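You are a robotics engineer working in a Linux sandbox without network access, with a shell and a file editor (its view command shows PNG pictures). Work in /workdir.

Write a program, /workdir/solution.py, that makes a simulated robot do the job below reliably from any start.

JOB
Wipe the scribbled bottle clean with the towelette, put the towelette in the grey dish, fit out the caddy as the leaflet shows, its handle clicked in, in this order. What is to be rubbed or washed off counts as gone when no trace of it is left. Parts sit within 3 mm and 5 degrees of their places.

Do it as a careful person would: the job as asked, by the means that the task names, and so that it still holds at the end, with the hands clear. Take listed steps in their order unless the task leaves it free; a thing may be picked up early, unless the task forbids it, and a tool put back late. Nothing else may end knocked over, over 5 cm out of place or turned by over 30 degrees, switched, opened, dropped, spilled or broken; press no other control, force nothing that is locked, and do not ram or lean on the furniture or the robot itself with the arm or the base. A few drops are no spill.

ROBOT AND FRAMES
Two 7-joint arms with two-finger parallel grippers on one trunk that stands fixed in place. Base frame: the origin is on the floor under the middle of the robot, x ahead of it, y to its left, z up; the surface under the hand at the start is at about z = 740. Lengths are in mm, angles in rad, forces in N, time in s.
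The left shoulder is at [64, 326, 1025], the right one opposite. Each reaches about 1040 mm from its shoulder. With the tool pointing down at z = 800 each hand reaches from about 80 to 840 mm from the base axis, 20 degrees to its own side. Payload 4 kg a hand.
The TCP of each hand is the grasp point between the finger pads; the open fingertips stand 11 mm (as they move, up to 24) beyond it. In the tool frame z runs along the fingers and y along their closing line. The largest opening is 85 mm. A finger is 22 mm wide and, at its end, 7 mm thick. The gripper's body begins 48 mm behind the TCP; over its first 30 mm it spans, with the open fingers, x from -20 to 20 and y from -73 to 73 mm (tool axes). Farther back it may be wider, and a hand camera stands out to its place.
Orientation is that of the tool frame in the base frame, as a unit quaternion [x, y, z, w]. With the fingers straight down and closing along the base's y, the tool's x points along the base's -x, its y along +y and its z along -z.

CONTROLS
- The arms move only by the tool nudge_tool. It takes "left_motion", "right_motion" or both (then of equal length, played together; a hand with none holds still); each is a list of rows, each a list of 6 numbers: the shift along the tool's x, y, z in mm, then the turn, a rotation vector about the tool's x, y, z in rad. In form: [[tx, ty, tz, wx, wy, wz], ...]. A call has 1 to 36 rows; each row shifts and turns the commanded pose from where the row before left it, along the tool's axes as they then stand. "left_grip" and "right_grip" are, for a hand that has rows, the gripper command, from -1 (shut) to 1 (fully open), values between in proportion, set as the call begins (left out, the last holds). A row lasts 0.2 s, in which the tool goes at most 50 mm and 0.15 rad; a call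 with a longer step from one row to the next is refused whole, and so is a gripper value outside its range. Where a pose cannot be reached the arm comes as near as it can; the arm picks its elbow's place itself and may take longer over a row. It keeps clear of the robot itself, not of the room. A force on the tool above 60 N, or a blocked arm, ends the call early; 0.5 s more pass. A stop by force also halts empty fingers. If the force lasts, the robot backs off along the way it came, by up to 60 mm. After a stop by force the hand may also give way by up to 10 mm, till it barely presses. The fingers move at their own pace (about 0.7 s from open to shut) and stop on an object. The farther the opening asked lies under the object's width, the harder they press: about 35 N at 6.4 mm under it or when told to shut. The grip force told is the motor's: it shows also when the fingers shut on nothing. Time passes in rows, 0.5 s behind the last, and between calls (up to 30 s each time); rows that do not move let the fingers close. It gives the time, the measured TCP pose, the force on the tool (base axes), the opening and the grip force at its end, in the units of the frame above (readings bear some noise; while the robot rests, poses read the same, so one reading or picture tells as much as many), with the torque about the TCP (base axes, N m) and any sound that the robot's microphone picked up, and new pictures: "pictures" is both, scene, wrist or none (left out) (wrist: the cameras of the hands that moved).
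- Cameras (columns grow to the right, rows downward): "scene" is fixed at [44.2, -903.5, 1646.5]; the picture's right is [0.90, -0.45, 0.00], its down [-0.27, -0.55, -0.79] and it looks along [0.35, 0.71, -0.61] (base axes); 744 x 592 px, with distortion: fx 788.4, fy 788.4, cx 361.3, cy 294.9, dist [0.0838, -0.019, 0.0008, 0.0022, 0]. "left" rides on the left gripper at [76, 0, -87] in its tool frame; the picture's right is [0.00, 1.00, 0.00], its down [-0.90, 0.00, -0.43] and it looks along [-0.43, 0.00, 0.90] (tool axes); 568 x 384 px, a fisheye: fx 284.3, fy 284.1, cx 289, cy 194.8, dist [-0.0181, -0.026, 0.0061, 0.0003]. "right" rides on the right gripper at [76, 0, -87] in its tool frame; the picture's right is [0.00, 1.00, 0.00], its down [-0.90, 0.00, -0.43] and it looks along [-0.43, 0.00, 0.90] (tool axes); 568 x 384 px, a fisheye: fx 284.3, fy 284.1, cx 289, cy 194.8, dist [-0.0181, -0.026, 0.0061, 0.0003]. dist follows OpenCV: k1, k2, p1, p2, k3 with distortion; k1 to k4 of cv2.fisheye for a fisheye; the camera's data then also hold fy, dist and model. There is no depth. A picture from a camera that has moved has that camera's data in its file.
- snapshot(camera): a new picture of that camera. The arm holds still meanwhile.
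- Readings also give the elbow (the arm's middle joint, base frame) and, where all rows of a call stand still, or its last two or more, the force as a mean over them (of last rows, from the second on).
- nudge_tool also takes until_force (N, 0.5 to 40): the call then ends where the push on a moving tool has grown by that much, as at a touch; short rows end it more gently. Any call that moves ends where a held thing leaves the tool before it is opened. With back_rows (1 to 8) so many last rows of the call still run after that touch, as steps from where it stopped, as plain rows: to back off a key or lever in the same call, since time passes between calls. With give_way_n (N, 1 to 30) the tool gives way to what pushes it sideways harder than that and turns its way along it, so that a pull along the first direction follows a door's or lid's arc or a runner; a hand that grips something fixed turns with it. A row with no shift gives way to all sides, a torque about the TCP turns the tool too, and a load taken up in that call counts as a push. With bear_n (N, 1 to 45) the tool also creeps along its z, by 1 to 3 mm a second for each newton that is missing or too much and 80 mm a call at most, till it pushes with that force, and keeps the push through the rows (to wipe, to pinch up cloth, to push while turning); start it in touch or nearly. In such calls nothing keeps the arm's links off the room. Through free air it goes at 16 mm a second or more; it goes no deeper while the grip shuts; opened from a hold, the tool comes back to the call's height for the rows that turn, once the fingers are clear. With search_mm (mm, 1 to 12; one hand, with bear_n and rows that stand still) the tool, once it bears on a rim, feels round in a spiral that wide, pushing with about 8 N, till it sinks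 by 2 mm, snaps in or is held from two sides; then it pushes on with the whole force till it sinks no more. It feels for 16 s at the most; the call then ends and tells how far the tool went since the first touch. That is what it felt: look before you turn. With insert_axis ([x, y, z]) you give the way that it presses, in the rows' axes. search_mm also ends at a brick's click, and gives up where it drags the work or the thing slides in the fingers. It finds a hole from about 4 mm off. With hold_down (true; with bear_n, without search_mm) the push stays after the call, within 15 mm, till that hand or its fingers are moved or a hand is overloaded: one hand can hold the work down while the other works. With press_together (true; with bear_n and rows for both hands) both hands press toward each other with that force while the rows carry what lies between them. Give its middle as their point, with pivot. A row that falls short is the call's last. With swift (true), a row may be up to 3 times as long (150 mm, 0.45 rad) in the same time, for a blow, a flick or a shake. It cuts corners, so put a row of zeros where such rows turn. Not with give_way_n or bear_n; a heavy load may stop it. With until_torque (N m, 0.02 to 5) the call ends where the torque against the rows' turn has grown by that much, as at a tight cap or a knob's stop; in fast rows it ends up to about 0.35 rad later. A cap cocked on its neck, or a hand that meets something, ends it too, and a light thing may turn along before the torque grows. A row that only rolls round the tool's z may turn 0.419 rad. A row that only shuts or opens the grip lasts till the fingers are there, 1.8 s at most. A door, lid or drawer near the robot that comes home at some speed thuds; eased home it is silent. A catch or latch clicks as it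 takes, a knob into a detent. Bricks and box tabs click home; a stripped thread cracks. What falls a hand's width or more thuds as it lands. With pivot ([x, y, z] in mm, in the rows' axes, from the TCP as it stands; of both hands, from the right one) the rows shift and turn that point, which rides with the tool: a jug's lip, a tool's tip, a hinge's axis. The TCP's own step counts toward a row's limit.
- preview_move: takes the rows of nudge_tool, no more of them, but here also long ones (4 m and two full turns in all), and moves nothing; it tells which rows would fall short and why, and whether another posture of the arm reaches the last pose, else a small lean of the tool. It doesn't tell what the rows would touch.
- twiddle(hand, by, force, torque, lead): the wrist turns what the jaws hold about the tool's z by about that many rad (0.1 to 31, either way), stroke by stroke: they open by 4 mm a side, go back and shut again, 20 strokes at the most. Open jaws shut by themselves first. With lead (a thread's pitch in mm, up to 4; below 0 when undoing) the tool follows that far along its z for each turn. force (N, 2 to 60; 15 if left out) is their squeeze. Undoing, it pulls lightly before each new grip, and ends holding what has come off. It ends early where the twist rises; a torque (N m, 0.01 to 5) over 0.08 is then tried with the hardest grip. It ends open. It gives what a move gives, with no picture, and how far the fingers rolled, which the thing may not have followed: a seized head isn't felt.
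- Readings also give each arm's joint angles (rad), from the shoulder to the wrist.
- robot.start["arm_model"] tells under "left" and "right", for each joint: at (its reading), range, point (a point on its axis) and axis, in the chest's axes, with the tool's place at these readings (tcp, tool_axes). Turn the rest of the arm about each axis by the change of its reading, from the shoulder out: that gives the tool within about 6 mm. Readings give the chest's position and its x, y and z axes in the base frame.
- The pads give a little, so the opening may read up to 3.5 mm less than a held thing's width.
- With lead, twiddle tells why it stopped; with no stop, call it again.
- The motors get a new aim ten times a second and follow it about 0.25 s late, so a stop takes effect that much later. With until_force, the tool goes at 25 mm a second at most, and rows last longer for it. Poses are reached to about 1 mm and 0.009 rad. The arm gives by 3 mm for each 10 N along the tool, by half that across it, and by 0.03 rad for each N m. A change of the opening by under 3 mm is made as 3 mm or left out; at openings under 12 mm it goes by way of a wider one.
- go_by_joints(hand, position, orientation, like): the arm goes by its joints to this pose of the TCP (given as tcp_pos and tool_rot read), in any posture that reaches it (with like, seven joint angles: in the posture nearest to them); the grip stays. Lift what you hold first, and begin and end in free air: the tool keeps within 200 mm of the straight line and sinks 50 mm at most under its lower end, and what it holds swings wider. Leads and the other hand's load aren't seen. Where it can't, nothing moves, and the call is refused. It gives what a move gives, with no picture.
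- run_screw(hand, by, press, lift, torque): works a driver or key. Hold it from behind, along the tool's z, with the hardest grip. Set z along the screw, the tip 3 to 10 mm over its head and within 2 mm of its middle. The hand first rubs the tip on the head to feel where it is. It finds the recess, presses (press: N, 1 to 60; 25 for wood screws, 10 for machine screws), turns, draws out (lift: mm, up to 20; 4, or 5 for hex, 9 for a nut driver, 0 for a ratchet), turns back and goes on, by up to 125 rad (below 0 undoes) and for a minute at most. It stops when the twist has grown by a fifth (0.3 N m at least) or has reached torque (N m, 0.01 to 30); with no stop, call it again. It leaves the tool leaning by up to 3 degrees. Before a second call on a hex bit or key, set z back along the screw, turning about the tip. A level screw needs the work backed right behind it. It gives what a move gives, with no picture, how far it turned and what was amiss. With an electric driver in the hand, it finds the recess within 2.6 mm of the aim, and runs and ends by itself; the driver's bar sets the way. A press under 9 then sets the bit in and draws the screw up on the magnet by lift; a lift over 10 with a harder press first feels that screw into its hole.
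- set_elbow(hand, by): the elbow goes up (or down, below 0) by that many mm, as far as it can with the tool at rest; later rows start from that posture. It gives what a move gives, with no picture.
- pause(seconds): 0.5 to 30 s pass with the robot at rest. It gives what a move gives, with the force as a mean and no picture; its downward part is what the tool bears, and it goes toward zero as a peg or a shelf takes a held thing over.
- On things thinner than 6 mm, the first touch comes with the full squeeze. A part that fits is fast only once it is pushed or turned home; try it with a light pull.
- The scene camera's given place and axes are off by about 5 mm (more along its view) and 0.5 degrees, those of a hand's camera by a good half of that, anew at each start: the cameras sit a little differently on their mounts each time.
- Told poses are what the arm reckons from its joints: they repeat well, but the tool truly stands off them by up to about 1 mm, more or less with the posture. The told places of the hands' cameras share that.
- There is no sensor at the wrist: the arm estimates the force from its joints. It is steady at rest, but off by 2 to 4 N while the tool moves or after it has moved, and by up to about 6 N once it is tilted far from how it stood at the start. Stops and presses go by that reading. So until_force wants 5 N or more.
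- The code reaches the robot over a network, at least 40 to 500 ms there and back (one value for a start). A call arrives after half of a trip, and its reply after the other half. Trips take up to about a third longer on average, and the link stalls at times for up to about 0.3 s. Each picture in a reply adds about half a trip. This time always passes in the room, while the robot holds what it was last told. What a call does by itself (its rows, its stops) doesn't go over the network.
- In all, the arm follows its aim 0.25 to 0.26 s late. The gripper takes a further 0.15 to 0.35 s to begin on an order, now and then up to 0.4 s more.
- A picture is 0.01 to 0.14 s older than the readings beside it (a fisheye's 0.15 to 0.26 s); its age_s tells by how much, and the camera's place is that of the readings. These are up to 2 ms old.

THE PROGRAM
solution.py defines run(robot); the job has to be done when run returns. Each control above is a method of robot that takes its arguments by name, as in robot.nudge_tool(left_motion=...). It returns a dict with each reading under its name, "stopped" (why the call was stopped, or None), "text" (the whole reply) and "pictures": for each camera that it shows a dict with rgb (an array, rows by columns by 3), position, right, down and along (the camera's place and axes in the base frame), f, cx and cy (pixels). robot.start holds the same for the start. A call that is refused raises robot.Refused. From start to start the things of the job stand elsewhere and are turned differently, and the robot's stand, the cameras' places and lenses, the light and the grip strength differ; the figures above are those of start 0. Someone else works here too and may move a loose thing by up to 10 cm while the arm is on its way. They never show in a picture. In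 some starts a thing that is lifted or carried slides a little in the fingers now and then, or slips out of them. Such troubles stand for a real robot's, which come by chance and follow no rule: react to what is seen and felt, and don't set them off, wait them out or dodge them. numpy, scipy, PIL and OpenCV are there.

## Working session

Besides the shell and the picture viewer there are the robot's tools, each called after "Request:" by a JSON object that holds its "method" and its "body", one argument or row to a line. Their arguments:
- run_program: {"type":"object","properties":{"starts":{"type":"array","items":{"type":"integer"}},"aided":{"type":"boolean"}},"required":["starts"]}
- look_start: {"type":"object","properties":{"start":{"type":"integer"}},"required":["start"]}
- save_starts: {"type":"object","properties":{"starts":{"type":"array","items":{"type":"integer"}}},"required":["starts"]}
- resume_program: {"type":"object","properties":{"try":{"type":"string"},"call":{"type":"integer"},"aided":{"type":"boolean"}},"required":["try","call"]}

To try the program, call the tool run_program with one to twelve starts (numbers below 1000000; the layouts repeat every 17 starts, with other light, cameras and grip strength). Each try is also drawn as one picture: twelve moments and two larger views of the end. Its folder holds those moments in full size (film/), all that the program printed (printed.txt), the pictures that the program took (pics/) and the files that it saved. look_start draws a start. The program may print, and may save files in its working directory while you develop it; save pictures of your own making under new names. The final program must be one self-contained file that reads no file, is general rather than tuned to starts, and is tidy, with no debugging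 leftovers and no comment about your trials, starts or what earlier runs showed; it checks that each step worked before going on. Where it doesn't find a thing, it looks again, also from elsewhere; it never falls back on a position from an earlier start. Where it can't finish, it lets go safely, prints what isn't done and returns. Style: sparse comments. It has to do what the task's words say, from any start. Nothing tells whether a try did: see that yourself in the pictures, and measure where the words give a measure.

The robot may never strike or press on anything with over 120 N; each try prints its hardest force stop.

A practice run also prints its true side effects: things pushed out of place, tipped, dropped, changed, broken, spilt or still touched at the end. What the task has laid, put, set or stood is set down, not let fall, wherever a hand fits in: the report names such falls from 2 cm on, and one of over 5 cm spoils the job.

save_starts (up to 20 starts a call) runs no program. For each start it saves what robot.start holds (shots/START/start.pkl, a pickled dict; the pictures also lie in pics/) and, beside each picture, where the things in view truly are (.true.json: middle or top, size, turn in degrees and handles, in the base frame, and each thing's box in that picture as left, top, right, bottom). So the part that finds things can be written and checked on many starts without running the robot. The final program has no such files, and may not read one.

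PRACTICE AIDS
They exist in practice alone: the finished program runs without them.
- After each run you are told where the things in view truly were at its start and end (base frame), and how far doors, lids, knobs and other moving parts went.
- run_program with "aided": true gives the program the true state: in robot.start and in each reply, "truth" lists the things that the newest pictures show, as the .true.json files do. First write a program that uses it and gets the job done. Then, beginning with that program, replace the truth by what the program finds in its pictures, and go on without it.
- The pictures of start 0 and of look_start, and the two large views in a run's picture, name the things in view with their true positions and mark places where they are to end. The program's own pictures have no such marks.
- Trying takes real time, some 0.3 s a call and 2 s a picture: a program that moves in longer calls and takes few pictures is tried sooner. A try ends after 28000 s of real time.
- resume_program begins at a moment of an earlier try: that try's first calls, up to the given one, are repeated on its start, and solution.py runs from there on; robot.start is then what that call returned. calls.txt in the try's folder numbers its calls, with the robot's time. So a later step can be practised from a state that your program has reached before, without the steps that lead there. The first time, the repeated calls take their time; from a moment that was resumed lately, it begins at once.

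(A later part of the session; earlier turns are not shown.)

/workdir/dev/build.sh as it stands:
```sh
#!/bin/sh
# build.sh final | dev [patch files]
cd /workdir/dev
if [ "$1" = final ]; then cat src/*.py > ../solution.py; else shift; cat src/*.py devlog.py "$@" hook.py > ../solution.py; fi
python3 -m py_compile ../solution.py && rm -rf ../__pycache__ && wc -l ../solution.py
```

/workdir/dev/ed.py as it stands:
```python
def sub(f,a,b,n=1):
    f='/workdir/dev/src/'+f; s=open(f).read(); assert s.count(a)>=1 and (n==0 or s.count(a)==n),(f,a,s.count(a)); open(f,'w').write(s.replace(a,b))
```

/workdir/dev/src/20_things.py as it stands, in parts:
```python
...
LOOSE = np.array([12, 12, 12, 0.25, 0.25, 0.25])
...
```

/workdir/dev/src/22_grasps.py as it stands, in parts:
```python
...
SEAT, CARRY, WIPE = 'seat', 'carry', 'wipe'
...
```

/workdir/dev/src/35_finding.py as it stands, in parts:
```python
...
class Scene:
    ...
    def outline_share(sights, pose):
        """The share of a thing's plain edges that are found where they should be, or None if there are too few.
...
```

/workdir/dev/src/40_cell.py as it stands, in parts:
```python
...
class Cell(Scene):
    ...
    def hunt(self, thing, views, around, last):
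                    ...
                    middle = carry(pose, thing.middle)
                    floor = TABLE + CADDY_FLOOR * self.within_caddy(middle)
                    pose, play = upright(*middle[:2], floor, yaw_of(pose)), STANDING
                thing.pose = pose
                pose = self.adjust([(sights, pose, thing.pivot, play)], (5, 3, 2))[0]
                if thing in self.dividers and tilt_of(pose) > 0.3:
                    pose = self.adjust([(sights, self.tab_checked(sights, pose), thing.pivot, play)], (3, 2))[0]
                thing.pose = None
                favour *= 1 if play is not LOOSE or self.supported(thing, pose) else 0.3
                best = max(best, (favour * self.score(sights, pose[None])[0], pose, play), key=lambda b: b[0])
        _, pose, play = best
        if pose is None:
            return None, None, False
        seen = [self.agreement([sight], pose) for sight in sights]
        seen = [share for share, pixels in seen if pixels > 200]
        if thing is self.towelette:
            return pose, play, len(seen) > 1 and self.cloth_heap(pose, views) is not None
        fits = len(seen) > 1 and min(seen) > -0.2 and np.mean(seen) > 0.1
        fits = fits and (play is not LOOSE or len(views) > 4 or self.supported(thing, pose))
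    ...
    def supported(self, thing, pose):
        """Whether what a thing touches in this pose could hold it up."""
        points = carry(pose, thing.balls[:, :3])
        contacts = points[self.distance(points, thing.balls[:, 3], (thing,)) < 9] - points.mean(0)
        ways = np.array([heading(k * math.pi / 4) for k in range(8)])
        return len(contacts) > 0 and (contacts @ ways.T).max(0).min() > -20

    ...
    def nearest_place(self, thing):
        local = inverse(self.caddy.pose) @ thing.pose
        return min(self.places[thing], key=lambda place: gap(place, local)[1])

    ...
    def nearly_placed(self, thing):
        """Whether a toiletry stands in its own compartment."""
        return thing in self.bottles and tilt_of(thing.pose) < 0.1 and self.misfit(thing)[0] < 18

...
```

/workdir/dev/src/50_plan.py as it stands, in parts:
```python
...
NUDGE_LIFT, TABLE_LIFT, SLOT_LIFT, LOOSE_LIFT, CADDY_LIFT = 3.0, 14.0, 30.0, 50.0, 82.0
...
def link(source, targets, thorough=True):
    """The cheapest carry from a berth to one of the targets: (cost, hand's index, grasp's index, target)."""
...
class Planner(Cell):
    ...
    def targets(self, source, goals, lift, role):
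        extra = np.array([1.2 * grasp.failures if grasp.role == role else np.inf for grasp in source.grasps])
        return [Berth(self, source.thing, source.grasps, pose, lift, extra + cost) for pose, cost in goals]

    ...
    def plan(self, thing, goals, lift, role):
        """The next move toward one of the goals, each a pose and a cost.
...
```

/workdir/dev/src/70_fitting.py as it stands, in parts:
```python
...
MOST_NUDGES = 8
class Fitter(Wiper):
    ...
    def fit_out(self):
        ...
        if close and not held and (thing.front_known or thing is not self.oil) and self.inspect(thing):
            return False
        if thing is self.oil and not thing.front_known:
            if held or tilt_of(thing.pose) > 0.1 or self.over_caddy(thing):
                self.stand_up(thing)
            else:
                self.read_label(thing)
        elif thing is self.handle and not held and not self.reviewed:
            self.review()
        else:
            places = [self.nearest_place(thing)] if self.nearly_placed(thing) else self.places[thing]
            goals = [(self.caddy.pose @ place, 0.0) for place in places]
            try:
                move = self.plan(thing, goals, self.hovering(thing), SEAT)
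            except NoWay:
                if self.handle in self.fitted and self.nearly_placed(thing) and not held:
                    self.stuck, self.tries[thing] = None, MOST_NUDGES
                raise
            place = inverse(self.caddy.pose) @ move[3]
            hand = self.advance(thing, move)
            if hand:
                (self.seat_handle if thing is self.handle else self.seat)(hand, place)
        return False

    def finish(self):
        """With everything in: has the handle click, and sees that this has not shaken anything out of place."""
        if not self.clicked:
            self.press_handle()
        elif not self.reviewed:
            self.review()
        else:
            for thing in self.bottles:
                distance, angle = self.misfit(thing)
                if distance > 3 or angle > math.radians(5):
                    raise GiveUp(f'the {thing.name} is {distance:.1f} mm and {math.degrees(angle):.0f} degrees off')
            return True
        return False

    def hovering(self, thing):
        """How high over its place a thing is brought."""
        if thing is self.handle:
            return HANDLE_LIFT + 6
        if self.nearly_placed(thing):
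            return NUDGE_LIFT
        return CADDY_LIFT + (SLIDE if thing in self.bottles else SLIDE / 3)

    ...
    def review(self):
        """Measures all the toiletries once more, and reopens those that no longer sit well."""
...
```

```bash
cd /workdir/dev; python3 - <<'E'
from ed import sub
sub('70_fitting.py', """            try:
                move = self.plan(thing, goals, self.hovering(thing), SEAT)
            except NoWay:
                if self.handle in self.fitted and self.nearly_placed(thing) and not held:
                    self.stuck, self.tries[thing] = None, MOST_NUDGES
                raise
            place""", """            move = self.plan(thing, goals, self.hovering(thing), SEAT)
            place""")
sub('70_fitting.py', """            self.review()
        else:
            places =""", """            self.review()
        elif self.clicked and self.nearly_placed(thing) and not held and not self.can_nudge(thing):
            self.fitted.append(thing)
        else:
            places =""")
sub('70_fitting.py', """    def finish(self):""", """    def can_nudge(self, thing):
        source, goal = self.source(thing), (self.caddy.pose @ self.nearest_place(thing), 0.0)
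        return np.isfinite(link(source, self.targets(source, [goal], NUDGE_LIFT, SEAT))[0])

    def finish(self):""")
sub('40_cell.py', """                favour *= 1 if play is not LOOSE or self.supported(thing, pose) else 0.3
""", """                favour *= 1 if play is not LOOSE or self.supported(thing, pose) else 0.3
                favour *= 0.6 + (self.outline_share(sights, pose) or 0)
""")
E
cat t/hunts.sh; cat t/hunts.py; sh t/hunts.sh 019 020 022 023 2>&1 | tail -30
```

```text
cd /workdir/dev
for p in 0 1; do OMP_NUM_THREADS=1 OPENBLAS_NUM_THREADS=1 python3 t/hunts.py $p "$@" > /tmp/h$p.txt 2>&1 & done; wait
cat /tmp/h0.txt /tmp/h1.txt | awk '{c[$4" "$5]++; t+=$7} END {for (k in c) print k, c[k]; print t/NR}'; cat /tmp/h0.txt /tmp/h1.txt | grep -v "ok True" | sed 's/_start/_/' | tr '\n' '|'
# hunts.py PART PREFIX... : the first hunt of every locate, against the truth
import sys, re; sys.path.insert(0,"/workdir/dev")
from lab import *
import lab
part=int(sys.argv[1]); runs=[os.path.basename(os.path.dirname(p)) for pre in sys.argv[2:] for p in sorted(glob.glob(f'/workdir/runs/{pre}*/snaps.pkl'))][part::2]
INV={v:k for k,v in NAMES.items()}
for run in runs:
    log,sn,shots=snaps(run); done=[]
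    for k,(n,lab_,S) in enumerate(sn):
        if not lab_.startswith('locate') or n<21: continue
        name=lab_[7:]
        if name in('towelette','caddy','dish'): continue
        h=next((s for s in sn[k:] if s[1]=='hunt '+name),None)
        if h is None: continue
        tn='short divider' if 'short' in name else INV.get(name,name)
        ts=[t for e in log[n:h[0]] for t in e[2].get('truth',[]) if t['name']==tn and 'centre' in t]
        if not ts: continue
        cs=np.array([t['centre'] for t in ts]); key=(name,tuple((cs.mean(0)/25).round()))
        if key in done: continue
        done.append(key)
        J=restore(run,'hunt '+name,h[0],keep=3); t=[t for t in J.things if t.name==name][0]; last=S['things'][name][0]; t.pose=None
        t0=time.time(); vs=J.views_of(t,3); pose,play,sure=J.hunt(t,vs,carry(last,t.middle),last)
        e=999 if pose is None else np.linalg.norm(cs-carry(pose,t.middle),axis=1).min()
        print(run,h[0],name[:11].replace(' ','_'),'ok' if e<4 else 'BAD',sure,round(e),round(time.time()-t0,1),flush=True)
    lab._RUNS.clear()
BAD True 4
BAD False 2
ok True 102
0.864815
020_134 34 long_divide BAD True 20 0.8|022_107 34 long_divide BAD True 8 0.9|019_121 101 bath_foam BAD False 48 0.8|022_127 35 long_divide BAD True 19 0.8|022_133 204 handle BAD True 63 1.3|022_137 196 handle BAD False 13 0.8|
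```

```bash
cd /workdir/dev; ./build.sh dev
```

```text
3167 ../solution.py
```

Request:
{"method": "run_program", "body": {
  "starts": [148,149,152,153,154,155,156,157,158,159,160,161],
  "aided": true
}}

```text
start 148: the program ran to its end; ended at 973 s after 481 calls; force stops 0; side effects: none; picture: runs/024_start148/film.png
truly, at the start (base frame, mm): towelette middle [453.0, 119.0, 745.0], its own corners [[394.0, 192.0, 740.0], [387.0, 63.0, 741.0], [511.0, 51.0, 742.0], [519.0, 187.0, 740.0]], 92% lying open; scribbled bottle middle [451.0, -81.0, 806.0], turned 139.0 degrees; grey dish top [463.0, 390.0, 743.0], turned -90.0 degrees; toiletry caddy middle [619.0, 92.0, 775.0], turned 85.0 degrees; long divider middle [691.0, 441.0, 783.0], turned -103.0 degrees; short divider middle [613.0, 459.0, 783.0], turned -103.0 degrees; short divider middle [652.0, 450.0, 783.0], turned -103.0 degrees; bath foam bottle middle [402.0, -266.0, 803.0], turned -54.0 degrees; hair oil bottle middle [753.0, 78.0, 804.0], turned -80.0 degrees; talc shaker middle [622.0, -337.0, 797.0], turned 150.0 degrees; hand cream tube middle [607.0, -206.0, 800.0], turned 123.0 degrees; deodorant stick middle [477.0, -324.0, 796.0], turned 18.0 degrees; carrying handle middle [730.0, 432.0, 815.0], turned -103.0 degrees; grey dish middle [463.0, 390.0, 751.0], turned -90.0 degrees
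truly, at the end (base frame, mm): towelette middle [461.0, 391.0, 753.0], its own corners [[516.0, 366.0, 745.0], [499.0, 457.0, 744.0], [401.0, 418.0, 744.0], [422.0, 326.0, 765.0]], 56% lying open; scribbled bottle middle [661.0, 167.0, 810.0], turned -95.0 degrees; grey dish top [463.0, 390.0, 743.0], turned -90.0 degrees; toiletry caddy middle [620.0, 93.0, 775.0], turned 86.0 degrees; long divider middle [620.0, 93.0, 782.0], turned -94.0 degrees; short divider middle [622.0, 131.0, 782.0], turned -4.0 degrees; short divider middle [617.0, 55.0, 782.0], turned -3.0 degrees; bath foam bottle middle [651.0, 14.0, 807.0], turned -93.0 degrees; hair oil bottle middle [654.0, 91.0, 808.0], turned -93.0 degrees; talc shaker middle [580.0, 18.0, 801.0], turned 6.0 degrees; hand cream tube middle [588.0, 172.0, 804.0], turned -95.0 degrees; deodorant stick middle [585.0, 94.0, 800.0], turned -94.0 degrees; carrying handle middle [620.0, 93.0, 862.0], turned -94.0 degrees; grey dish middle [463.0, 390.0, 751.0], turned -90.0 degrees; soap saucer middle [496.0, -630.0, 751.0], turned -86.0 degrees; orange miniature middle [637.0, -620.0, 779.0], turned -90.0 degrees
real 2833 cpu 55 [481] let_go 
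 [481] recover

start 149: the program ran to its end; ended at 658 s after 325 calls; force stops 0; side effects: none; picture: runs/024_start149/film.png
truly, at the start (base frame, mm): towelette middle [453.0, 169.0, 745.0], its own corners [[394.0, 242.0, 740.0], [387.0, 113.0, 741.0], [511.0, 101.0, 742.0], [519.0, 237.0, 740.0]], 92% lying open; scribbled bottle middle [658.0, -122.0, 806.0], turned -61.0 degrees; grey dish top [463.0, 440.0, 743.0], turned -90.0 degrees; toiletry caddy middle [625.0, 184.0, 775.0], turned -95.0 degrees; long divider middle [689.0, 496.0, 783.0], turned -78.0 degrees; short divider middle [611.0, 479.0, 783.0], turned -78.0 degrees; short divider middle [650.0, 488.0, 783.0], turned -78.0 degrees; bath foam bottle middle [572.0, -73.0, 803.0], turned -60.0 degrees; hair oil bottle middle [604.0, -251.0, 804.0], turned -140.0 degrees; talc shaker middle [680.0, -20.0, 797.0], turned 158.0 degrees; hand cream tube middle [497.0, -284.0, 800.0], turned -27.0 degrees; deodorant stick middle [459.0, -94.0, 796.0], turned 41.0 degrees; carrying handle middle [728.0, 505.0, 815.0], turned -78.0 degrees
truly, at the end (base frame, mm): towelette middle [460.0, 440.0, 752.0], its own corners [[412.0, 401.0, 782.0], [469.0, 413.0, 748.0], [505.0, 462.0, 744.0], [410.0, 500.0, 745.0]], 54% lying open; scribbled bottle middle [667.0, 255.0, 810.0], turned -95.0 degrees; grey dish top [463.0, 440.0, 743.0], turned -90.0 degrees; toiletry caddy middle [626.0, 182.0, 775.0], turned -95.0 degrees; long divider middle [626.0, 182.0, 782.0], turned -95.0 degrees; short divider middle [629.0, 220.0, 782.0], turned -5.0 degrees; short divider middle [623.0, 144.0, 782.0], turned -5.0 degrees; bath foam bottle middle [654.0, 103.0, 807.0], turned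 -95.0 degrees; hair oil bottle middle [662.0, 178.0, 808.0], turned -95.0 degrees; talc shaker middle [584.0, 108.0, 801.0], turned 23.0 degrees; hand cream tube middle [597.0, 260.0, 804.0], turned 86.0 degrees; deodorant stick middle [589.0, 184.0, 800.0], turned -97.0 degrees; carrying handle middle [626.0, 182.0, 862.0], turned -95.0 degrees; grey dish middle [463.0, 440.0, 751.0], turned -90.0 degrees; soap saucer middle [496.0, -580.0, 751.0], turned -86.0 degrees; orange miniature middle [637.0, -570.0, 779.0], turned -90.0 degrees
real 2471 cpu 51 [324] let_go 
 [324] recover

start 152: the program ran to its end; ended at 879 s after 380 calls; force stops 0; side effects: none; picture: runs/024_start152/film.png
truly, at the start (base frame, mm): towelette middle [403.0, 19.0, 745.0], its own corners [[344.0, 92.0, 740.0], [337.0, -37.0, 741.0], [461.0, -49.0, 742.0], [469.0, 87.0, 740.0]], 92% lying open; scribbled bottle middle [405.0, -305.0, 806.0], turned 35.0 degrees; grey dish top [413.0, 290.0, 743.0], turned -90.0 degrees; toiletry caddy middle [601.0, 6.0, 775.0], turned 64.0 degrees; long divider middle [602.0, 339.0, 783.0], turned -92.0 degrees; short divider middle [522.0, 342.0, 783.0], turned -92.0 degrees; short divider middle [562.0, 340.0, 783.0], turned -92.0 degrees; bath foam bottle middle [493.0, -196.0, 803.0], turned -70.0 degrees; hair oil bottle middle [688.0, -250.0, 804.0], turned -34.0 degrees; talc shaker middle [528.0, -377.0, 797.0], turned -122.0 degrees; hand cream tube middle [385.0, -390.0, 800.0], turned -65.0 degrees; deodorant stick middle [775.0, -407.0, 796.0], turned -70.0 degrees; carrying handle middle [642.0, 338.0, 815.0], turned -92.0 degrees; grey dish middle [413.0, 290.0, 751.0], turned -90.0 degrees; orange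 miniature middle [587.0, -720.0, 779.0], turned -90.0 degrees; red miniature middle [653.0, -720.0, 779.0], turned -90.0 degrees
truly, at the end (base frame, mm): towelette middle [421.0, 296.0, 752.0], its own corners [[394.0, 270.0, 750.0], [478.0, 239.0, 744.0], [468.0, 361.0, 750.0], [393.0, 340.0, 773.0]], 52% lying open; scribbled bottle middle [667.0, 60.0, 810.0], turned -117.0 degrees; grey dish top [413.0, 290.0, 743.0], turned -90.0 degrees; toiletry caddy middle [602.0, 6.0, 775.0], turned 64.0 degrees; long divider middle [602.0, 6.0, 782.0], turned -116.0 degrees; short divider middle [619.0, 40.0, 782.0], turned -26.0 degrees; short divider middle [586.0, -28.0, 782.0], turned -26.0 degrees; bath foam bottle middle [600.0, -78.0, 807.0], turned -116.0 degrees; hair oil bottle middle [633.0, -8.0, 808.0], turned -118.0 degrees; talc shaker middle [537.0, -46.0, 801.0], turned 10.0 degrees; hand cream tube middle [603.0, 90.0, 804.0], turned -116.0 degrees; deodorant stick middle [570.0, 21.0, 800.0], turned 63.0 degrees; carrying handle middle [602.0, 6.0, 862.0], turned -116.0 degrees; grey dish middle [413.0, 290.0, 751.0], turned -90.0 degrees; divider stand middle [582.0, 340.0, 752.0], turned -92.0 degrees; soap saucer middle [446.0, -730.0, 751.0], turned -86.0 degrees
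real 2690 cpu 64 [380] let_go 
 [380] recover

start 153: the program ran to its end; ended at 739 s after 353 calls; force stops 0; side effects: none; picture: runs/024_start153/film.png
truly, at the start (base frame, mm): towelette middle [353.0, 119.0, 745.0], its own corners [[294.0, 192.0, 740.0], [287.0, 63.0, 741.0], [411.0, 51.0, 742.0], [419.0, 187.0, 740.0]], 92% lying open; scribbled bottle middle [676.0, 154.0, 806.0], turned -114.0 degrees; grey dish top [363.0, 390.0, 743.0], turned -90.0 degrees; toiletry caddy middle [552.0, 113.0, 775.0], turned -87.0 degrees; long divider middle [600.0, 414.0, 783.0], turned -82.0 degrees; short divider middle [521.0, 402.0, 783.0], turned -82.0 degrees; short divider middle [561.0, 408.0, 783.0], turned -82.0 degrees; bath foam bottle middle [361.0, -162.0, 803.0], turned 156.0 degrees; hair oil bottle middle [583.0, -137.0, 804.0], turned 59.0 degrees; talc shaker middle [360.0, 5.0, 797.0], turned 10.0 degrees; hand cream tube middle [515.0, -319.0, 800.0], turned 124.0 degrees; deodorant stick middle [333.0, -277.0, 796.0], turned 79.0 degrees; carrying handle middle [640.0, 419.0, 815.0], turned -82.0 degrees; grey dish middle [363.0, 390.0, 751.0], turned -90.0 degrees; divider stand middle [580.0, 411.0, 752.0], turned -82.0 degrees
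truly, at the end (base frame, mm): towelette middle [362.0, 380.0, 752.0], its own corners [[412.0, 442.0, 752.0], [318.0, 422.0, 749.0], [344.0, 314.0, 748.0], [418.0, 329.0, 747.0]], 58% lying open; scribbled bottle middle [584.0, 191.0, 810.0], turned -88.0 degrees; grey dish top [363.0, 390.0, 743.0], turned -90.0 degrees; toiletry caddy middle [552.0, 114.0, 775.0], turned -88.0 degrees; long divider middle [552.0, 114.0, 782.0], turned -88.0 degrees; short divider middle [550.0, 152.0, 782.0], turned 2.0 degrees; short divider middle [554.0, 76.0, 782.0], turned 2.0 degrees; bath foam bottle middle [591.0, 40.0, 807.0], turned -88.0 degrees; hair oil bottle middle [588.0, 115.0, 808.0], turned -87.0 degrees; talc shaker middle [519.0, 36.0, 801.0], turned -141.0 degrees; hand cream tube middle [513.0, 187.0, 804.0], turned -87.0 degrees; deodorant stick middle [516.0, 112.0, 800.0], turned 92.0 degrees; carrying handle middle [552.0, 114.0, 862.0], turned -88.0 degrees; grey dish middle [363.0, 390.0, 751.0], turned -90.0 degrees; orange miniature middle [537.0, -620.0, 779.0], turned -90.0 degrees; divider stand middle [580.0, 411.0, 752.0], turned -82.0 degrees
real 2425 cpu 54 [353] let_go 
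 [353] recover

start 154: the program ran to its end; ended at 959 s after 386 calls; force stops 0; side effects: none; picture: runs/024_start154/film.png
truly, at the start (base frame, mm): towelette middle [453.0, -31.0, 745.0], its own corners [[394.0, 42.0, 740.0], [387.0, -87.0, 741.0], [511.0, -99.0, 742.0], [519.0, 37.0, 740.0]], 92% lying open; scribbled bottle middle [683.0, -266.0, 806.0], turned -81.0 degrees; grey dish top [463.0, 240.0, 743.0], turned -90.0 degrees; toiletry caddy middle [632.0, -86.0, 775.0], turned 92.0 degrees; long divider middle [729.0, 291.0, 783.0], turned -87.0 degrees; short divider middle [649.0, 288.0, 783.0], turned -87.0 degrees; short divider middle [689.0, 289.0, 783.0], turned -87.0 degrees; bath foam bottle middle [481.0, -308.0, 803.0], turned 176.0 degrees; hair oil bottle middle [529.0, -436.0, 804.0], turned -5.0 degrees; talc shaker middle [568.0, -288.0, 797.0], turned -157.0 degrees; hand cream tube middle [755.0, -272.0, 800.0], turned -102.0 degrees; deodorant stick middle [598.0, -412.0, 796.0], turned -81.0 degrees; carrying handle middle [769.0, 293.0, 815.0], turned -87.0 degrees; grey dish middle [463.0, 240.0, 751.0], turned -90.0 degrees
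truly, at the end (base frame, mm): towelette middle [453.0, 238.0, 754.0], its own corners [[496.0, 297.0, 754.0], [411.0, 285.0, 747.0], [440.0, 215.0, 744.0], [510.0, 219.0, 748.0]], 51% lying open; scribbled bottle middle [668.0, -10.0, 810.0], turned 89.0 degrees; grey dish top [463.0, 240.0, 743.0], turned -90.0 degrees; toiletry caddy middle [634.0, -88.0, 775.0], turned 90.0 degrees; long divider middle [634.0, -87.0, 782.0], turned -90.0 degrees; short divider middle [633.0, -49.0, 782.0], turned 0.0 degrees; short divider middle [634.0, -126.0, 782.0], turned -180.0 degrees; bath foam bottle middle [671.0, -165.0, 807.0], turned -89.0 degrees; hair oil bottle middle [669.0, -87.0, 808.0], turned -88.0 degrees; talc shaker middle [599.0, -164.0, 801.0], turned -116.0 degrees; hand cream tube middle [597.0, -12.0, 804.0], turned 90.0 degrees; deodorant stick middle [599.0, -89.0, 800.0], turned 91.0 degrees; carrying handle middle [634.0, -88.0, 862.0], turned -89.0 degrees; grey dish middle [463.0, 240.0, 751.0], turned -90.0 degrees; post stand middle [568.0, 710.0, 751.0], turned -90.0 degrees
real 2900 cpu 142 [386] let_go 
 [386] recover

start 155: the program ran to its end; ended at 772 s after 339 calls; force stops 0; side effects: none; picture: runs/024_start155/film.png
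truly, at the start (base frame, mm): towelette middle [503.0, 119.0, 745.0], its own corners [[444.0, 192.0, 740.0], [437.0, 63.0, 741.0], [561.0, 51.0, 742.0], [569.0, 187.0, 740.0]], 92% lying open; scribbled bottle middle [451.0, -115.0, 806.0], turned -25.0 degrees; grey dish top [513.0, 390.0, 743.0], turned -90.0 degrees; toiletry caddy middle [661.0, 93.0, 775.0], turned -84.0 degrees; long divider middle [734.0, 441.0, 783.0], turned -81.0 degrees; short divider middle [656.0, 427.0, 783.0], turned -81.0 degrees; short divider middle [695.0, 434.0, 783.0], turned -81.0 degrees; bath foam bottle middle [608.0, -145.0, 803.0], turned -140.0 degrees; hair oil bottle middle [476.0, -14.0, 804.0], turned -84.0 degrees; talc shaker middle [751.0, -164.0, 797.0], turned -62.0 degrees; hand cream tube middle [716.0, -89.0, 800.0], turned 22.0 degrees; deodorant stick middle [605.0, -340.0, 796.0], turned -56.0 degrees; carrying handle middle [774.0, 447.0, 815.0], turned -81.0 degrees; grey dish middle [513.0, 390.0, 751.0], turned -90.0 degrees
truly, at the end (base frame, mm): towelette middle [533.0, 389.0, 753.0], its own corners [[491.0, 344.0, 755.0], [559.0, 353.0, 750.0], [552.0, 436.0, 746.0], [477.0, 433.0, 745.0]], 51% lying open; scribbled bottle middle [691.0, 174.0, 810.0], turned 96.0 degrees; grey dish top [513.0, 390.0, 743.0], turned -90.0 degrees; toiletry caddy middle [662.0, 94.0, 775.0], turned -85.0 degrees; long divider middle [662.0, 94.0, 782.0], turned -84.0 degrees; short divider middle [659.0, 132.0, 782.0], turned 5.0 degrees; short divider middle [666.0, 57.0, 782.0], turned 5.0 degrees; bath foam bottle middle [706.0, 22.0, 807.0], turned 94.0 degrees; hair oil bottle middle [697.0, 97.0, 808.0], turned -85.0 degrees; talc shaker middle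 [633.0, 16.0, 801.0], turned -76.0 degrees; hand cream tube middle [621.0, 167.0, 804.0], turned -85.0 degrees; deodorant stick middle [628.0, 91.0, 800.0], turned 96.0 degrees; carrying handle middle [662.0, 94.0, 862.0], turned -85.0 degrees; grey dish middle [513.0, 390.0, 751.0], turned -90.0 degrees; soap saucer middle [546.0, -630.0, 751.0], turned -86.0 degrees; guest soap middle [478.0, -715.0, 753.0], turned -98.0 degrees
real 2455 cpu 51 [339] let_go 
 [339] recover

start 156: the program ran to its end; ended at 745 s after 363 calls; force stops 0; side effects: none; picture: runs/024_start156/film.png
truly, at the start (base frame, mm): towelette middle [403.0, 119.0, 745.0], its own corners [[344.0, 192.0, 740.0], [337.0, 63.0, 741.0], [461.0, 51.0, 742.0], [469.0, 187.0, 740.0]], 92% lying open; scribbled bottle middle [406.0, -214.0, 806.0], turned 111.0 degrees; grey dish top [413.0, 390.0, 743.0], turned -90.0 degrees; toiletry caddy middle [579.0, 87.0, 775.0], turned 91.0 degrees; long divider middle [678.0, 415.0, 783.0], turned -101.0 degrees; short divider middle [599.0, 430.0, 783.0], turned -101.0 degrees; short divider middle [638.0, 422.0, 783.0], turned -101.0 degrees; bath foam bottle middle [714.0, -71.0, 803.0], turned 42.0 degrees; hair oil bottle middle [406.0, -61.0, 804.0], turned -62.0 degrees; talc shaker middle [676.0, -181.0, 797.0], turned 7.0 degrees; hand cream tube middle [592.0, -156.0, 800.0], turned -85.0 degrees; deodorant stick middle [532.0, -89.0, 796.0], turned 13.0 degrees; carrying handle middle [717.0, 407.0, 815.0], turned -101.0 degrees; grey dish middle [413.0, 390.0, 751.0], turned -90.0 degrees
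truly, at the end (base frame, mm): towelette middle [419.0, 399.0, 754.0], its own corners [[390.0, 394.0, 772.0], [481.0, 351.0, 745.0], [440.0, 467.0, 749.0], [399.0, 428.0, 785.0]], 43% lying open; scribbled bottle middle [615.0, 162.0, 810.0], turned 90.0 degrees; grey dish top [413.0, 390.0, 743.0], turned -90.0 degrees; toiletry caddy middle [580.0, 87.0, 775.0], turned 90.0 degrees; long divider middle [580.0, 87.0, 782.0], turned -90.0 degrees; short divider middle [579.0, 125.0, 782.0], turned 0.0 degrees; short divider middle [580.0, 49.0, 782.0], turned 0.0 degrees; bath foam bottle middle [616.0, 12.0, 807.0], turned 90.0 degrees; hair oil bottle middle [615.0, 88.0, 808.0], turned -90.0 degrees; talc shaker middle [545.0, 10.0, 801.0], turned 45.0 degrees; hand cream tube middle [544.0, 163.0, 804.0], turned -90.0 degrees; deodorant stick middle [545.0, 88.0, 800.0], turned 91.0 degrees; carrying handle middle [580.0, 87.0, 862.0], turned -90.0 degrees; grey dish middle [413.0, 390.0, 751.0], turned -90.0 degrees; soap saucer middle [446.0, -630.0, 751.0], turned -86.0 degrees; orange miniature middle [587.0, -620.0, 779.0], turned -90.0 degrees
real 2251 cpu 57 [363] let_go 
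 [363] recover

start 157: the program ran to its end; ended at 796 s after 367 calls; force stops 0; side effects: none; picture: runs/024_start157/film.png
truly, at the start (base frame, mm): towelette middle [503.0, 69.0, 745.0], its own corners [[444.0, 142.0, 740.0], [437.0, 13.0, 741.0], [561.0, 1.0, 742.0], [569.0, 137.0, 740.0]], 92% lying open; scribbled bottle middle [581.0, -408.0, 806.0], turned 141.0 degrees; grey dish top [513.0, 340.0, 743.0], turned -90.0 degrees; toiletry caddy middle [587.0, -141.0, 775.0], turned -173.0 degrees; long divider middle [770.0, 391.0, 783.0], turned -73.0 degrees; short divider middle [693.0, 368.0, 783.0], turned -73.0 degrees; short divider middle [732.0, 379.0, 783.0], turned -73.0 degrees; bath foam bottle middle [470.0, -327.0, 803.0], turned -7.0 degrees; hair oil bottle middle [691.0, 48.0, 804.0], turned -99.0 degrees; talc shaker middle [759.0, 142.0, 797.0], turned -92.0 degrees; hand cream tube middle [833.0, 73.0, 800.0], turned -38.0 degrees; deodorant stick middle [546.0, -281.0, 796.0], turned 14.0 degrees; carrying handle middle [808.0, 403.0, 815.0], turned -73.0 degrees; corner cap middle [560.0, 732.0, 764.0], turned 90.0 degrees; grey dish middle [513.0, 340.0, 751.0], turned -90.0 degrees
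truly, at the end (base frame, mm): towelette middle [513.0, 344.0, 751.0], its own corners [[465.0, 290.0, 754.0], [526.0, 301.0, 744.0], [552.0, 381.0, 751.0], [452.0, 390.0, 745.0]], 54% lying open; scribbled bottle middle [669.0, -168.0, 810.0], turned -174.0 degrees; grey dish top [513.0, 340.0, 743.0], turned -90.0 degrees; toiletry caddy middle [590.0, -141.0, 775.0], turned -174.0 degrees; long divider middle [590.0, -141.0, 782.0], turned -174.0 degrees; short divider middle [627.0, -137.0, 782.0], turned -84.0 degrees; short divider middle [552.0, -145.0, 782.0], turned -84.0 degrees; bath foam bottle middle [518.0, -185.0, 807.0], turned 6.0 degrees; hair oil bottle middle [594.0, -176.0, 808.0], turned -174.0 degrees; talc shaker middle [509.0, -115.0, 801.0], turned 106.0 degrees; hand cream tube middle [661.0, -98.0, 804.0], turned 7.0 degrees; deodorant stick middle [586.0, -105.0, 800.0], turned 7.0 degrees; carrying handle middle [590.0, -141.0, 862.0], turned -174.0 degrees; grey dish middle [513.0, 340.0, 751.0], turned -90.0 degrees; soap saucer middle [546.0, -680.0, 751.0], turned -86.0 degrees; corner cap middle [560.0, 732.0, 764.0], turned 90.0 degrees
real 2618 cpu 54 [366] let_go 
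 [366] recover

start 158: the program ran to its end; ended at 703 s after 311 calls; force stops 0; side effects: none; picture: runs/024_start158/film.png
truly, at the start (base frame, mm): towelette middle [403.0, 119.0, 745.0], its own corners [[344.0, 192.0, 740.0], [337.0, 63.0, 741.0], [461.0, 51.0, 742.0], [469.0, 187.0, 740.0]], 92% lying open; scribbled bottle middle [391.0, -4.0, 806.0], turned -172.0 degrees; grey dish top [413.0, 390.0, 743.0], turned -90.0 degrees; toiletry caddy middle [553.0, 110.0, 775.0], turned -88.0 degrees; long divider middle [675.0, 417.0, 783.0], turned -106.0 degrees; short divider middle [598.0, 439.0, 783.0], turned -106.0 degrees; short divider middle [636.0, 428.0, 783.0], turned -106.0 degrees; bath foam bottle middle [491.0, -353.0, 803.0], turned -165.0 degrees; hair oil bottle middle [595.0, -88.0, 804.0], turned -102.0 degrees; talc shaker middle [697.0, -87.0, 797.0], turned 7.0 degrees; hand cream tube middle [607.0, -268.0, 800.0], turned -154.0 degrees; deodorant stick middle [418.0, -182.0, 796.0], turned -137.0 degrees; carrying handle middle [713.0, 406.0, 815.0], turned -106.0 degrees; grey dish middle [413.0, 390.0, 751.0], turned -90.0 degrees; divider stand middle [656.0, 422.0, 752.0], turned -106.0 degrees
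truly, at the end (base frame, mm): towelette middle [418.0, 393.0, 753.0], its own corners [[384.0, 384.0, 777.0], [468.0, 340.0, 744.0], [433.0, 459.0, 744.0], [403.0, 415.0, 754.0]], 41% lying open; scribbled bottle middle [586.0, 189.0, 810.0], turned -88.0 degrees; grey dish top [413.0, 390.0, 743.0], turned -90.0 degrees; toiletry caddy middle [554.0, 110.0, 775.0], turned -88.0 degrees; long divider middle [554.0, 110.0, 782.0], turned -88.0 degrees; short divider middle [553.0, 148.0, 782.0], turned 2.0 degrees; short divider middle [555.0, 72.0, 782.0], turned 2.0 degrees; bath foam bottle middle [591.0, 35.0, 807.0], turned 93.0 degrees; hair oil bottle middle [589.0, 110.0, 808.0], turned -88.0 degrees; talc shaker middle [521.0, 32.0, 801.0], turned 89.0 degrees; hand cream tube middle [517.0, 183.0, 804.0], turned 92.0 degrees; deodorant stick middle [518.0, 108.0, 800.0], turned 90.0 degrees; carrying handle middle [554.0, 110.0, 862.0], turned -88.0 degrees; grey dish middle [413.0, 390.0, 751.0], turned -90.0 degrees; soap saucer middle [446.0, -630.0, 751.0], turned -86.0 degrees; orange miniature middle [587.0, -620.0, 779.0], turned -90.0 degrees
real 2241 cpu 43 [310] let_go 
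 [310] recover

start 159: the program ran to its end; ended at 766 s after 369 calls; force stops 0; side effects: none; picture: runs/024_start159/film.png
truly, at the start (base frame, mm): towelette middle [353.0, 69.0, 745.0], its own corners [[294.0, 142.0, 740.0], [287.0, 13.0, 741.0], [411.0, 1.0, 742.0], [419.0, 137.0, 740.0]], 92% lying open; scribbled bottle middle [388.0, -182.0, 806.0], turned -6.0 degrees; grey dish top [363.0, 340.0, 743.0], turned -90.0 degrees; toiletry caddy middle [575.0, 53.0, 775.0], turned -98.0 degrees; long divider middle [592.0, 359.0, 783.0], turned -82.0 degrees; short divider middle [513.0, 348.0, 783.0], turned -82.0 degrees; short divider middle [552.0, 354.0, 783.0], turned -82.0 degrees; bath foam bottle middle [425.0, -381.0, 803.0], turned -44.0 degrees; hair oil bottle middle [614.0, -195.0, 804.0], turned -40.0 degrees; talc shaker middle [329.0, -74.0, 797.0], turned -144.0 degrees; hand cream tube middle [590.0, -321.0, 800.0], turned 75.0 degrees; deodorant stick middle [466.0, -209.0, 796.0], turned 58.0 degrees; carrying handle middle [631.0, 365.0, 815.0], turned -82.0 degrees; divider stand middle [572.0, 356.0, 752.0], turned -82.0 degrees; grey dish middle [363.0, 340.0, 751.0], turned -90.0 degrees; leaflet middle [821.0, 14.0, 873.0], turned -92.0 degrees
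truly, at the end (base frame, mm): towelette middle [362.0, 346.0, 751.0], its own corners [[416.0, 294.0, 746.0], [418.0, 374.0, 744.0], [324.0, 366.0, 761.0], [329.0, 291.0, 751.0]], 56% lying open; scribbled bottle middle [624.0, 122.0, 810.0], turned -98.0 degrees; grey dish top [363.0, 340.0, 743.0], turned -90.0 degrees; toiletry caddy middle [578.0, 52.0, 775.0], turned -98.0 degrees; long divider middle [578.0, 52.0, 782.0], turned -98.0 degrees; short divider middle [584.0, 89.0, 782.0], turned -8.0 degrees; short divider middle [572.0, 14.0, 782.0], turned -9.0 degrees; bath foam bottle middle [602.0, -28.0, 807.0], turned -98.0 degrees; hair oil bottle middle [613.0, 47.0, 808.0], turned -97.0 degrees; talc shaker middle [532.0, -19.0, 801.0], turned -142.0 degrees; hand cream tube middle [554.0, 131.0, 804.0], turned 82.0 degrees; deodorant stick middle [543.0, 58.0, 800.0], turned -100.0 degrees; carrying handle middle [578.0, 52.0, 862.0], turned -98.0 degrees; grey dish middle [363.0, 340.0, 751.0], turned -90.0 degrees; divider stand middle [572.0, 356.0, 752.0], turned -82.0 degrees; orange miniature middle [537.0, -670.0, 779.0], turned -90.0 degrees
real 2429 cpu 46 [369] let_go 
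 [369] recover

start 160: the program ran to its end; ended at 919 s after 366 calls; force stops 0; side effects: none; picture: runs/024_start160/film.png
truly, at the start (base frame, mm): towelette middle [353.0, 169.0, 745.0], its own corners [[294.0, 242.0, 740.0], [287.0, 113.0, 741.0], [411.0, 101.0, 742.0], [419.0, 237.0, 740.0]], 92% lying open; scribbled bottle middle [380.0, -57.0, 806.0], turned -171.0 degrees; grey dish top [363.0, 440.0, 743.0], turned -90.0 degrees; toiletry caddy middle [513.0, 102.0, 775.0], turned -96.0 degrees; long divider middle [622.0, 458.0, 783.0], turned -94.0 degrees; short divider middle [542.0, 464.0, 783.0], turned -94.0 degrees; short divider middle [582.0, 461.0, 783.0], turned -94.0 degrees; bath foam bottle middle [343.0, -139.0, 803.0], turned -28.0 degrees; hair oil bottle middle [531.0, -80.0, 804.0], turned -8.0 degrees; talc shaker middle [651.0, -64.0, 797.0], turned 149.0 degrees; hand cream tube middle [462.0, -80.0, 800.0], turned 7.0 degrees; deodorant stick middle [308.0, -227.0, 796.0], turned 91.0 degrees; carrying handle middle [662.0, 455.0, 815.0], turned -94.0 degrees; grey dish middle [363.0, 440.0, 751.0], turned -90.0 degrees; divider stand middle [602.0, 460.0, 752.0], turned -94.0 degrees
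truly, at the end (base frame, mm): towelette middle [369.0, 432.0, 752.0], its own corners [[320.0, 458.0, 760.0], [327.0, 411.0, 748.0], [420.0, 427.0, 745.0], [409.0, 489.0, 745.0]], 39% lying open; scribbled bottle middle [558.0, 173.0, 810.0], turned 82.0 degrees; grey dish top [363.0, 440.0, 743.0], turned -90.0 degrees; toiletry caddy middle [515.0, 102.0, 775.0], turned -97.0 degrees; long divider middle [515.0, 102.0, 782.0], turned -97.0 degrees; short divider middle [519.0, 140.0, 782.0], turned -7.0 degrees; short divider middle [511.0, 64.0, 782.0], turned -7.0 degrees; bath foam bottle middle [541.0, 22.0, 807.0], turned 83.0 degrees; hair oil bottle middle [551.0, 99.0, 808.0], turned -97.0 degrees; talc shaker middle [470.0, 32.0, 801.0], turned -112.0 degrees; hand cream tube middle [490.0, 183.0, 804.0], turned -98.0 degrees; deodorant stick middle [480.0, 106.0, 800.0], turned -97.0 degrees; carrying handle middle [515.0, 102.0, 862.0], turned -97.0 degrees; orange miniature middle [537.0, -570.0, 779.0], turned -90.0 degrees; grey dish middle [363.0, 440.0, 751.0], turned -90.0 degrees; soap saucer middle [396.0, -580.0, 751.0], turned -86.0 degrees
real 3098 cpu 65 [365] let_go 
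 [365] recover

start 161: the program ran to its end; ended at 876 s after 426 calls; force stops 0; side effects: none; picture: runs/024_start161/film.png
truly, at the start (base frame, mm): towelette middle [503.0, 169.0, 745.0], its own corners [[444.0, 242.0, 740.0], [437.0, 113.0, 741.0], [561.0, 101.0, 742.0], [569.0, 237.0, 740.0]], 92% lying open; scribbled bottle middle [549.0, -171.0, 806.0], turned -163.0 degrees; grey dish top [513.0, 440.0, 743.0], turned -90.0 degrees; toiletry caddy middle [669.0, 156.0, 775.0], turned -84.0 degrees; long divider middle [766.0, 461.0, 783.0], turned -92.0 degrees; short divider middle [686.0, 465.0, 783.0], turned -92.0 degrees; short divider middle [726.0, 463.0, 783.0], turned -92.0 degrees; bath foam bottle middle [579.0, -97.0, 803.0], turned -13.0 degrees; hair oil bottle middle [518.0, -305.0, 804.0], turned 166.0 degrees; talc shaker middle [766.0, -33.0, 797.0], turned -46.0 degrees; hand cream tube middle [678.0, -74.0, 800.0], turned 153.0 degrees; deodorant stick middle [696.0, -253.0, 796.0], turned 71.0 degrees; carrying handle middle [806.0, 460.0, 815.0], turned -92.0 degrees; grey dish middle [513.0, 440.0, 751.0], turned -90.0 degrees
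truly, at the end (base frame, mm): towelette middle [527.0, 443.0, 753.0], its own corners [[498.0, 394.0, 772.0], [545.0, 411.0, 752.0], [551.0, 504.0, 745.0], [471.0, 490.0, 752.0]], 48% lying open; scribbled bottle middle [699.0, 236.0, 810.0], turned -86.0 degrees; grey dish top [513.0, 440.0, 743.0], turned -90.0 degrees; toiletry caddy middle [671.0, 156.0, 775.0], turned -85.0 degrees; long divider middle [671.0, 156.0, 782.0], turned -85.0 degrees; short divider middle [668.0, 194.0, 782.0], turned 5.0 degrees; short divider middle [674.0, 118.0, 782.0], turned 5.0 degrees; bath foam bottle middle [714.0, 84.0, 807.0], turned -84.0 degrees; hair oil bottle middle [706.0, 160.0, 808.0], turned -84.0 degrees; talc shaker middle [642.0, 78.0, 801.0], turned 29.0 degrees; hand cream tube middle [629.0, 229.0, 804.0], turned 95.0 degrees; deodorant stick middle [637.0, 152.0, 800.0], turned 95.0 degrees; carrying handle middle [671.0, 156.0, 862.0], turned -85.0 degrees; grey dish middle [513.0, 440.0, 751.0], turned -90.0 degrees; soap saucer middle [546.0, -580.0, 751.0], turned -86.0 degrees; guest soap middle [478.0, -665.0, 753.0], turned -98.0 degrees
real 2629 cpu 88 [426] let_go 
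 [426] recover
```

```bash
cd /workdir/dev; python3 rep.py 024 2>&1 | cut -c1-220 | head -120
```

```text
== 024_start148 calls 482 takes bott3 long1 firs1 seco1 oil2 foam3 crea2 deod2 talc3 hand1 side 3 rest 4 pass 0
   214 right hand was stopped: stopped: the held thing left the tool 
   257 there is no way to move the hand cream 
   476 The job is done. 
   true misfit  co 0.7/-1 oi 1.2/1 fo 1.3/1 tu 2.2/-1 de 1.5/0 ta 1.4/-80
== 024_start149 calls 326 takes bott2 long1 firs1 seco1 oil1 foam1 crea1 deod1 talc1 hand1 side 1 rest 1 pass 0
   319 The job is done. 
   true misfit  co 0.7/0 oi 1.3/0 fo 0.4/0 tu 1.2/1 de 2.2/-2 ta 1.1/-62
== 024_start152 calls 381 takes bott2 long1 firs1 seco1 oil3 foam1 crea1 deod1 talc1 hand1 side 2 rest 3 pass 0
   322 hair oil is not where it was 
   342 no free way for the left hand 
   376 The job is done. 
   true misfit  co 0.9/-1 oi 1.6/-2 fo 0.2/0 tu 0.8/0 de 0.6/-1 ta 1.2/-54
== 024_start153 calls 354 takes bott3 long1 firs1 seco1 oil2 foam1 crea1 deod1 talc1 hand1 side 2 rest 2 pass 0
   190 right hand was stopped: stopped: the held thing left the tool 
   348 The job is done. 
   true misfit  co 0.7/0 oi 0.9/1 fo 1.5/0 tu 2.3/1 de 1.1/0 ta 0.7/-53
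== 024_start154 calls 387 takes bott3 long1 firs1 seco1 oil3 foam1 crea1 deod1 talc1 hand1 side 3 rest 4 pass 0
   329 hair oil is not where it was 
   351 no free way for the right hand 
   382 The job is done. 
   true misfit  co 2.1/-1 oi 1.0/2 fo 1.9/1 tu 1.8/0 de 1.0/1 ta 0.4/-26
== 024_start155 calls 340 takes bott3 long1 firs1 seco1 oil1 foam1 crea1 deod1 talc1 hand1 side 2 rest 1 pass 0
   335 The job is done. 
   true misfit  co 1.1/1 oi 0.1/0 fo 2.5/-1 tu 0.7/0 de 1.1/1 ta 1.2/9
== 024_start156 calls 364 takes bott2 long1 firs1 seco1 oil1 foam1 crea2 deod1 talc2 hand1 side 3 rest 1 pass 0
   114 first short divider did not go in 
   222 left hand was stopped: stopped: the held thing left the tool 
   358 The job is done. 
   true misfit  co 1.3/0 oi 1.0/0 fo 1.5/0 tu 0.9/0 de 1.0/1 ta 0.7/-45
== 024_start157 calls 368 takes bott3 long1 firs1 seco1 oil1 foam2 crea1 deod1 talc1 hand1 side 2 rest 1 pass 0
   361 The job is done. 
   true misfit  co 0.6/0 oi 0.3/0 fo 1.0/0 tu 1.2/1 de 1.0/1 ta 1.8/-80
== 024_start158 calls 312 takes bott2 long1 firs1 seco1 oil1 foam1 crea1 deod1 talc1 hand1 side 2 rest 1 pass 0
   306 The job is done. 
   true misfit  co 1.6/0 oi 1.2/0 fo 0.8/1 tu 2.2/0 de 1.1/-2 ta 0.7/-3
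== 024_start159 calls 370 takes bott2 long1 firs1 seco1 oil1 foam1 crea1 deod1 talc3 hand1 side 3 rest 1 pass 0
   276 left hand was stopped: stopped: the held thing left the tool 
   364 The job is done. 
   true misfit  co 0.8/0 oi 0.2/1 fo 0.5/0 tu 1.5/0 de 1.1/-2 ta 0.6/-44
== 024_start160 calls 367 takes bott2 long1 firs1 seco1 oil1 foam1 crea1 deod2 talc2 hand1 side 3 rest 1 pass 0
   360 The job is done. 
   true misfit  co 1.3/-1 oi 1.7/0 fo 0.4/0 tu 1.2/-1 de 0.3/0 ta 1.6/-15
== 024_start161 calls 427 takes bott2 long1 firs1 seco1 oil5 foam1 crea2 deod1 talc2 hand1 side 1 rest 4 pass 0
   355 hair oil is not where it was 
   377 no free way for the left hand x2
   422 The job is done. 
   true misfit  co 1.0/-1 oi 0.9/1 fo 1.6/1 tu 0.3/0 de 1.4/0 ta 1.2/-66
```

```bash
cd /workdir/dev; wc -l src/*; ls ../runs | tail -30
```

```text
   156 src/00_geom.py
   356 src/10_motion.py
   239 src/20_things.py
   111 src/22_grasps.py
    31 src/25_palette.py
   166 src/30_vision.py
   386 src/35_finding.py
   408 src/40_cell.py
   304 src/50_plan.py
   276 src/55_handling.py
   294 src/60_wiping.py
   245 src/70_fitting.py
    74 src/80_main.py
  3046 total
022_start132
022_start133
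022_start136
022_start137
022_start138
022_start139
023_start140
023_start141
023_start142
023_start143
023_start144
023_start145
023_start146
023_start147
023_start148
023_start149
023_start150
023_start151
024_start148
024_start149
024_start152
024_start153
024_start154
024_start155
024_start156
024_start157
024_start158
024_start159
024_start160
024_start161
```

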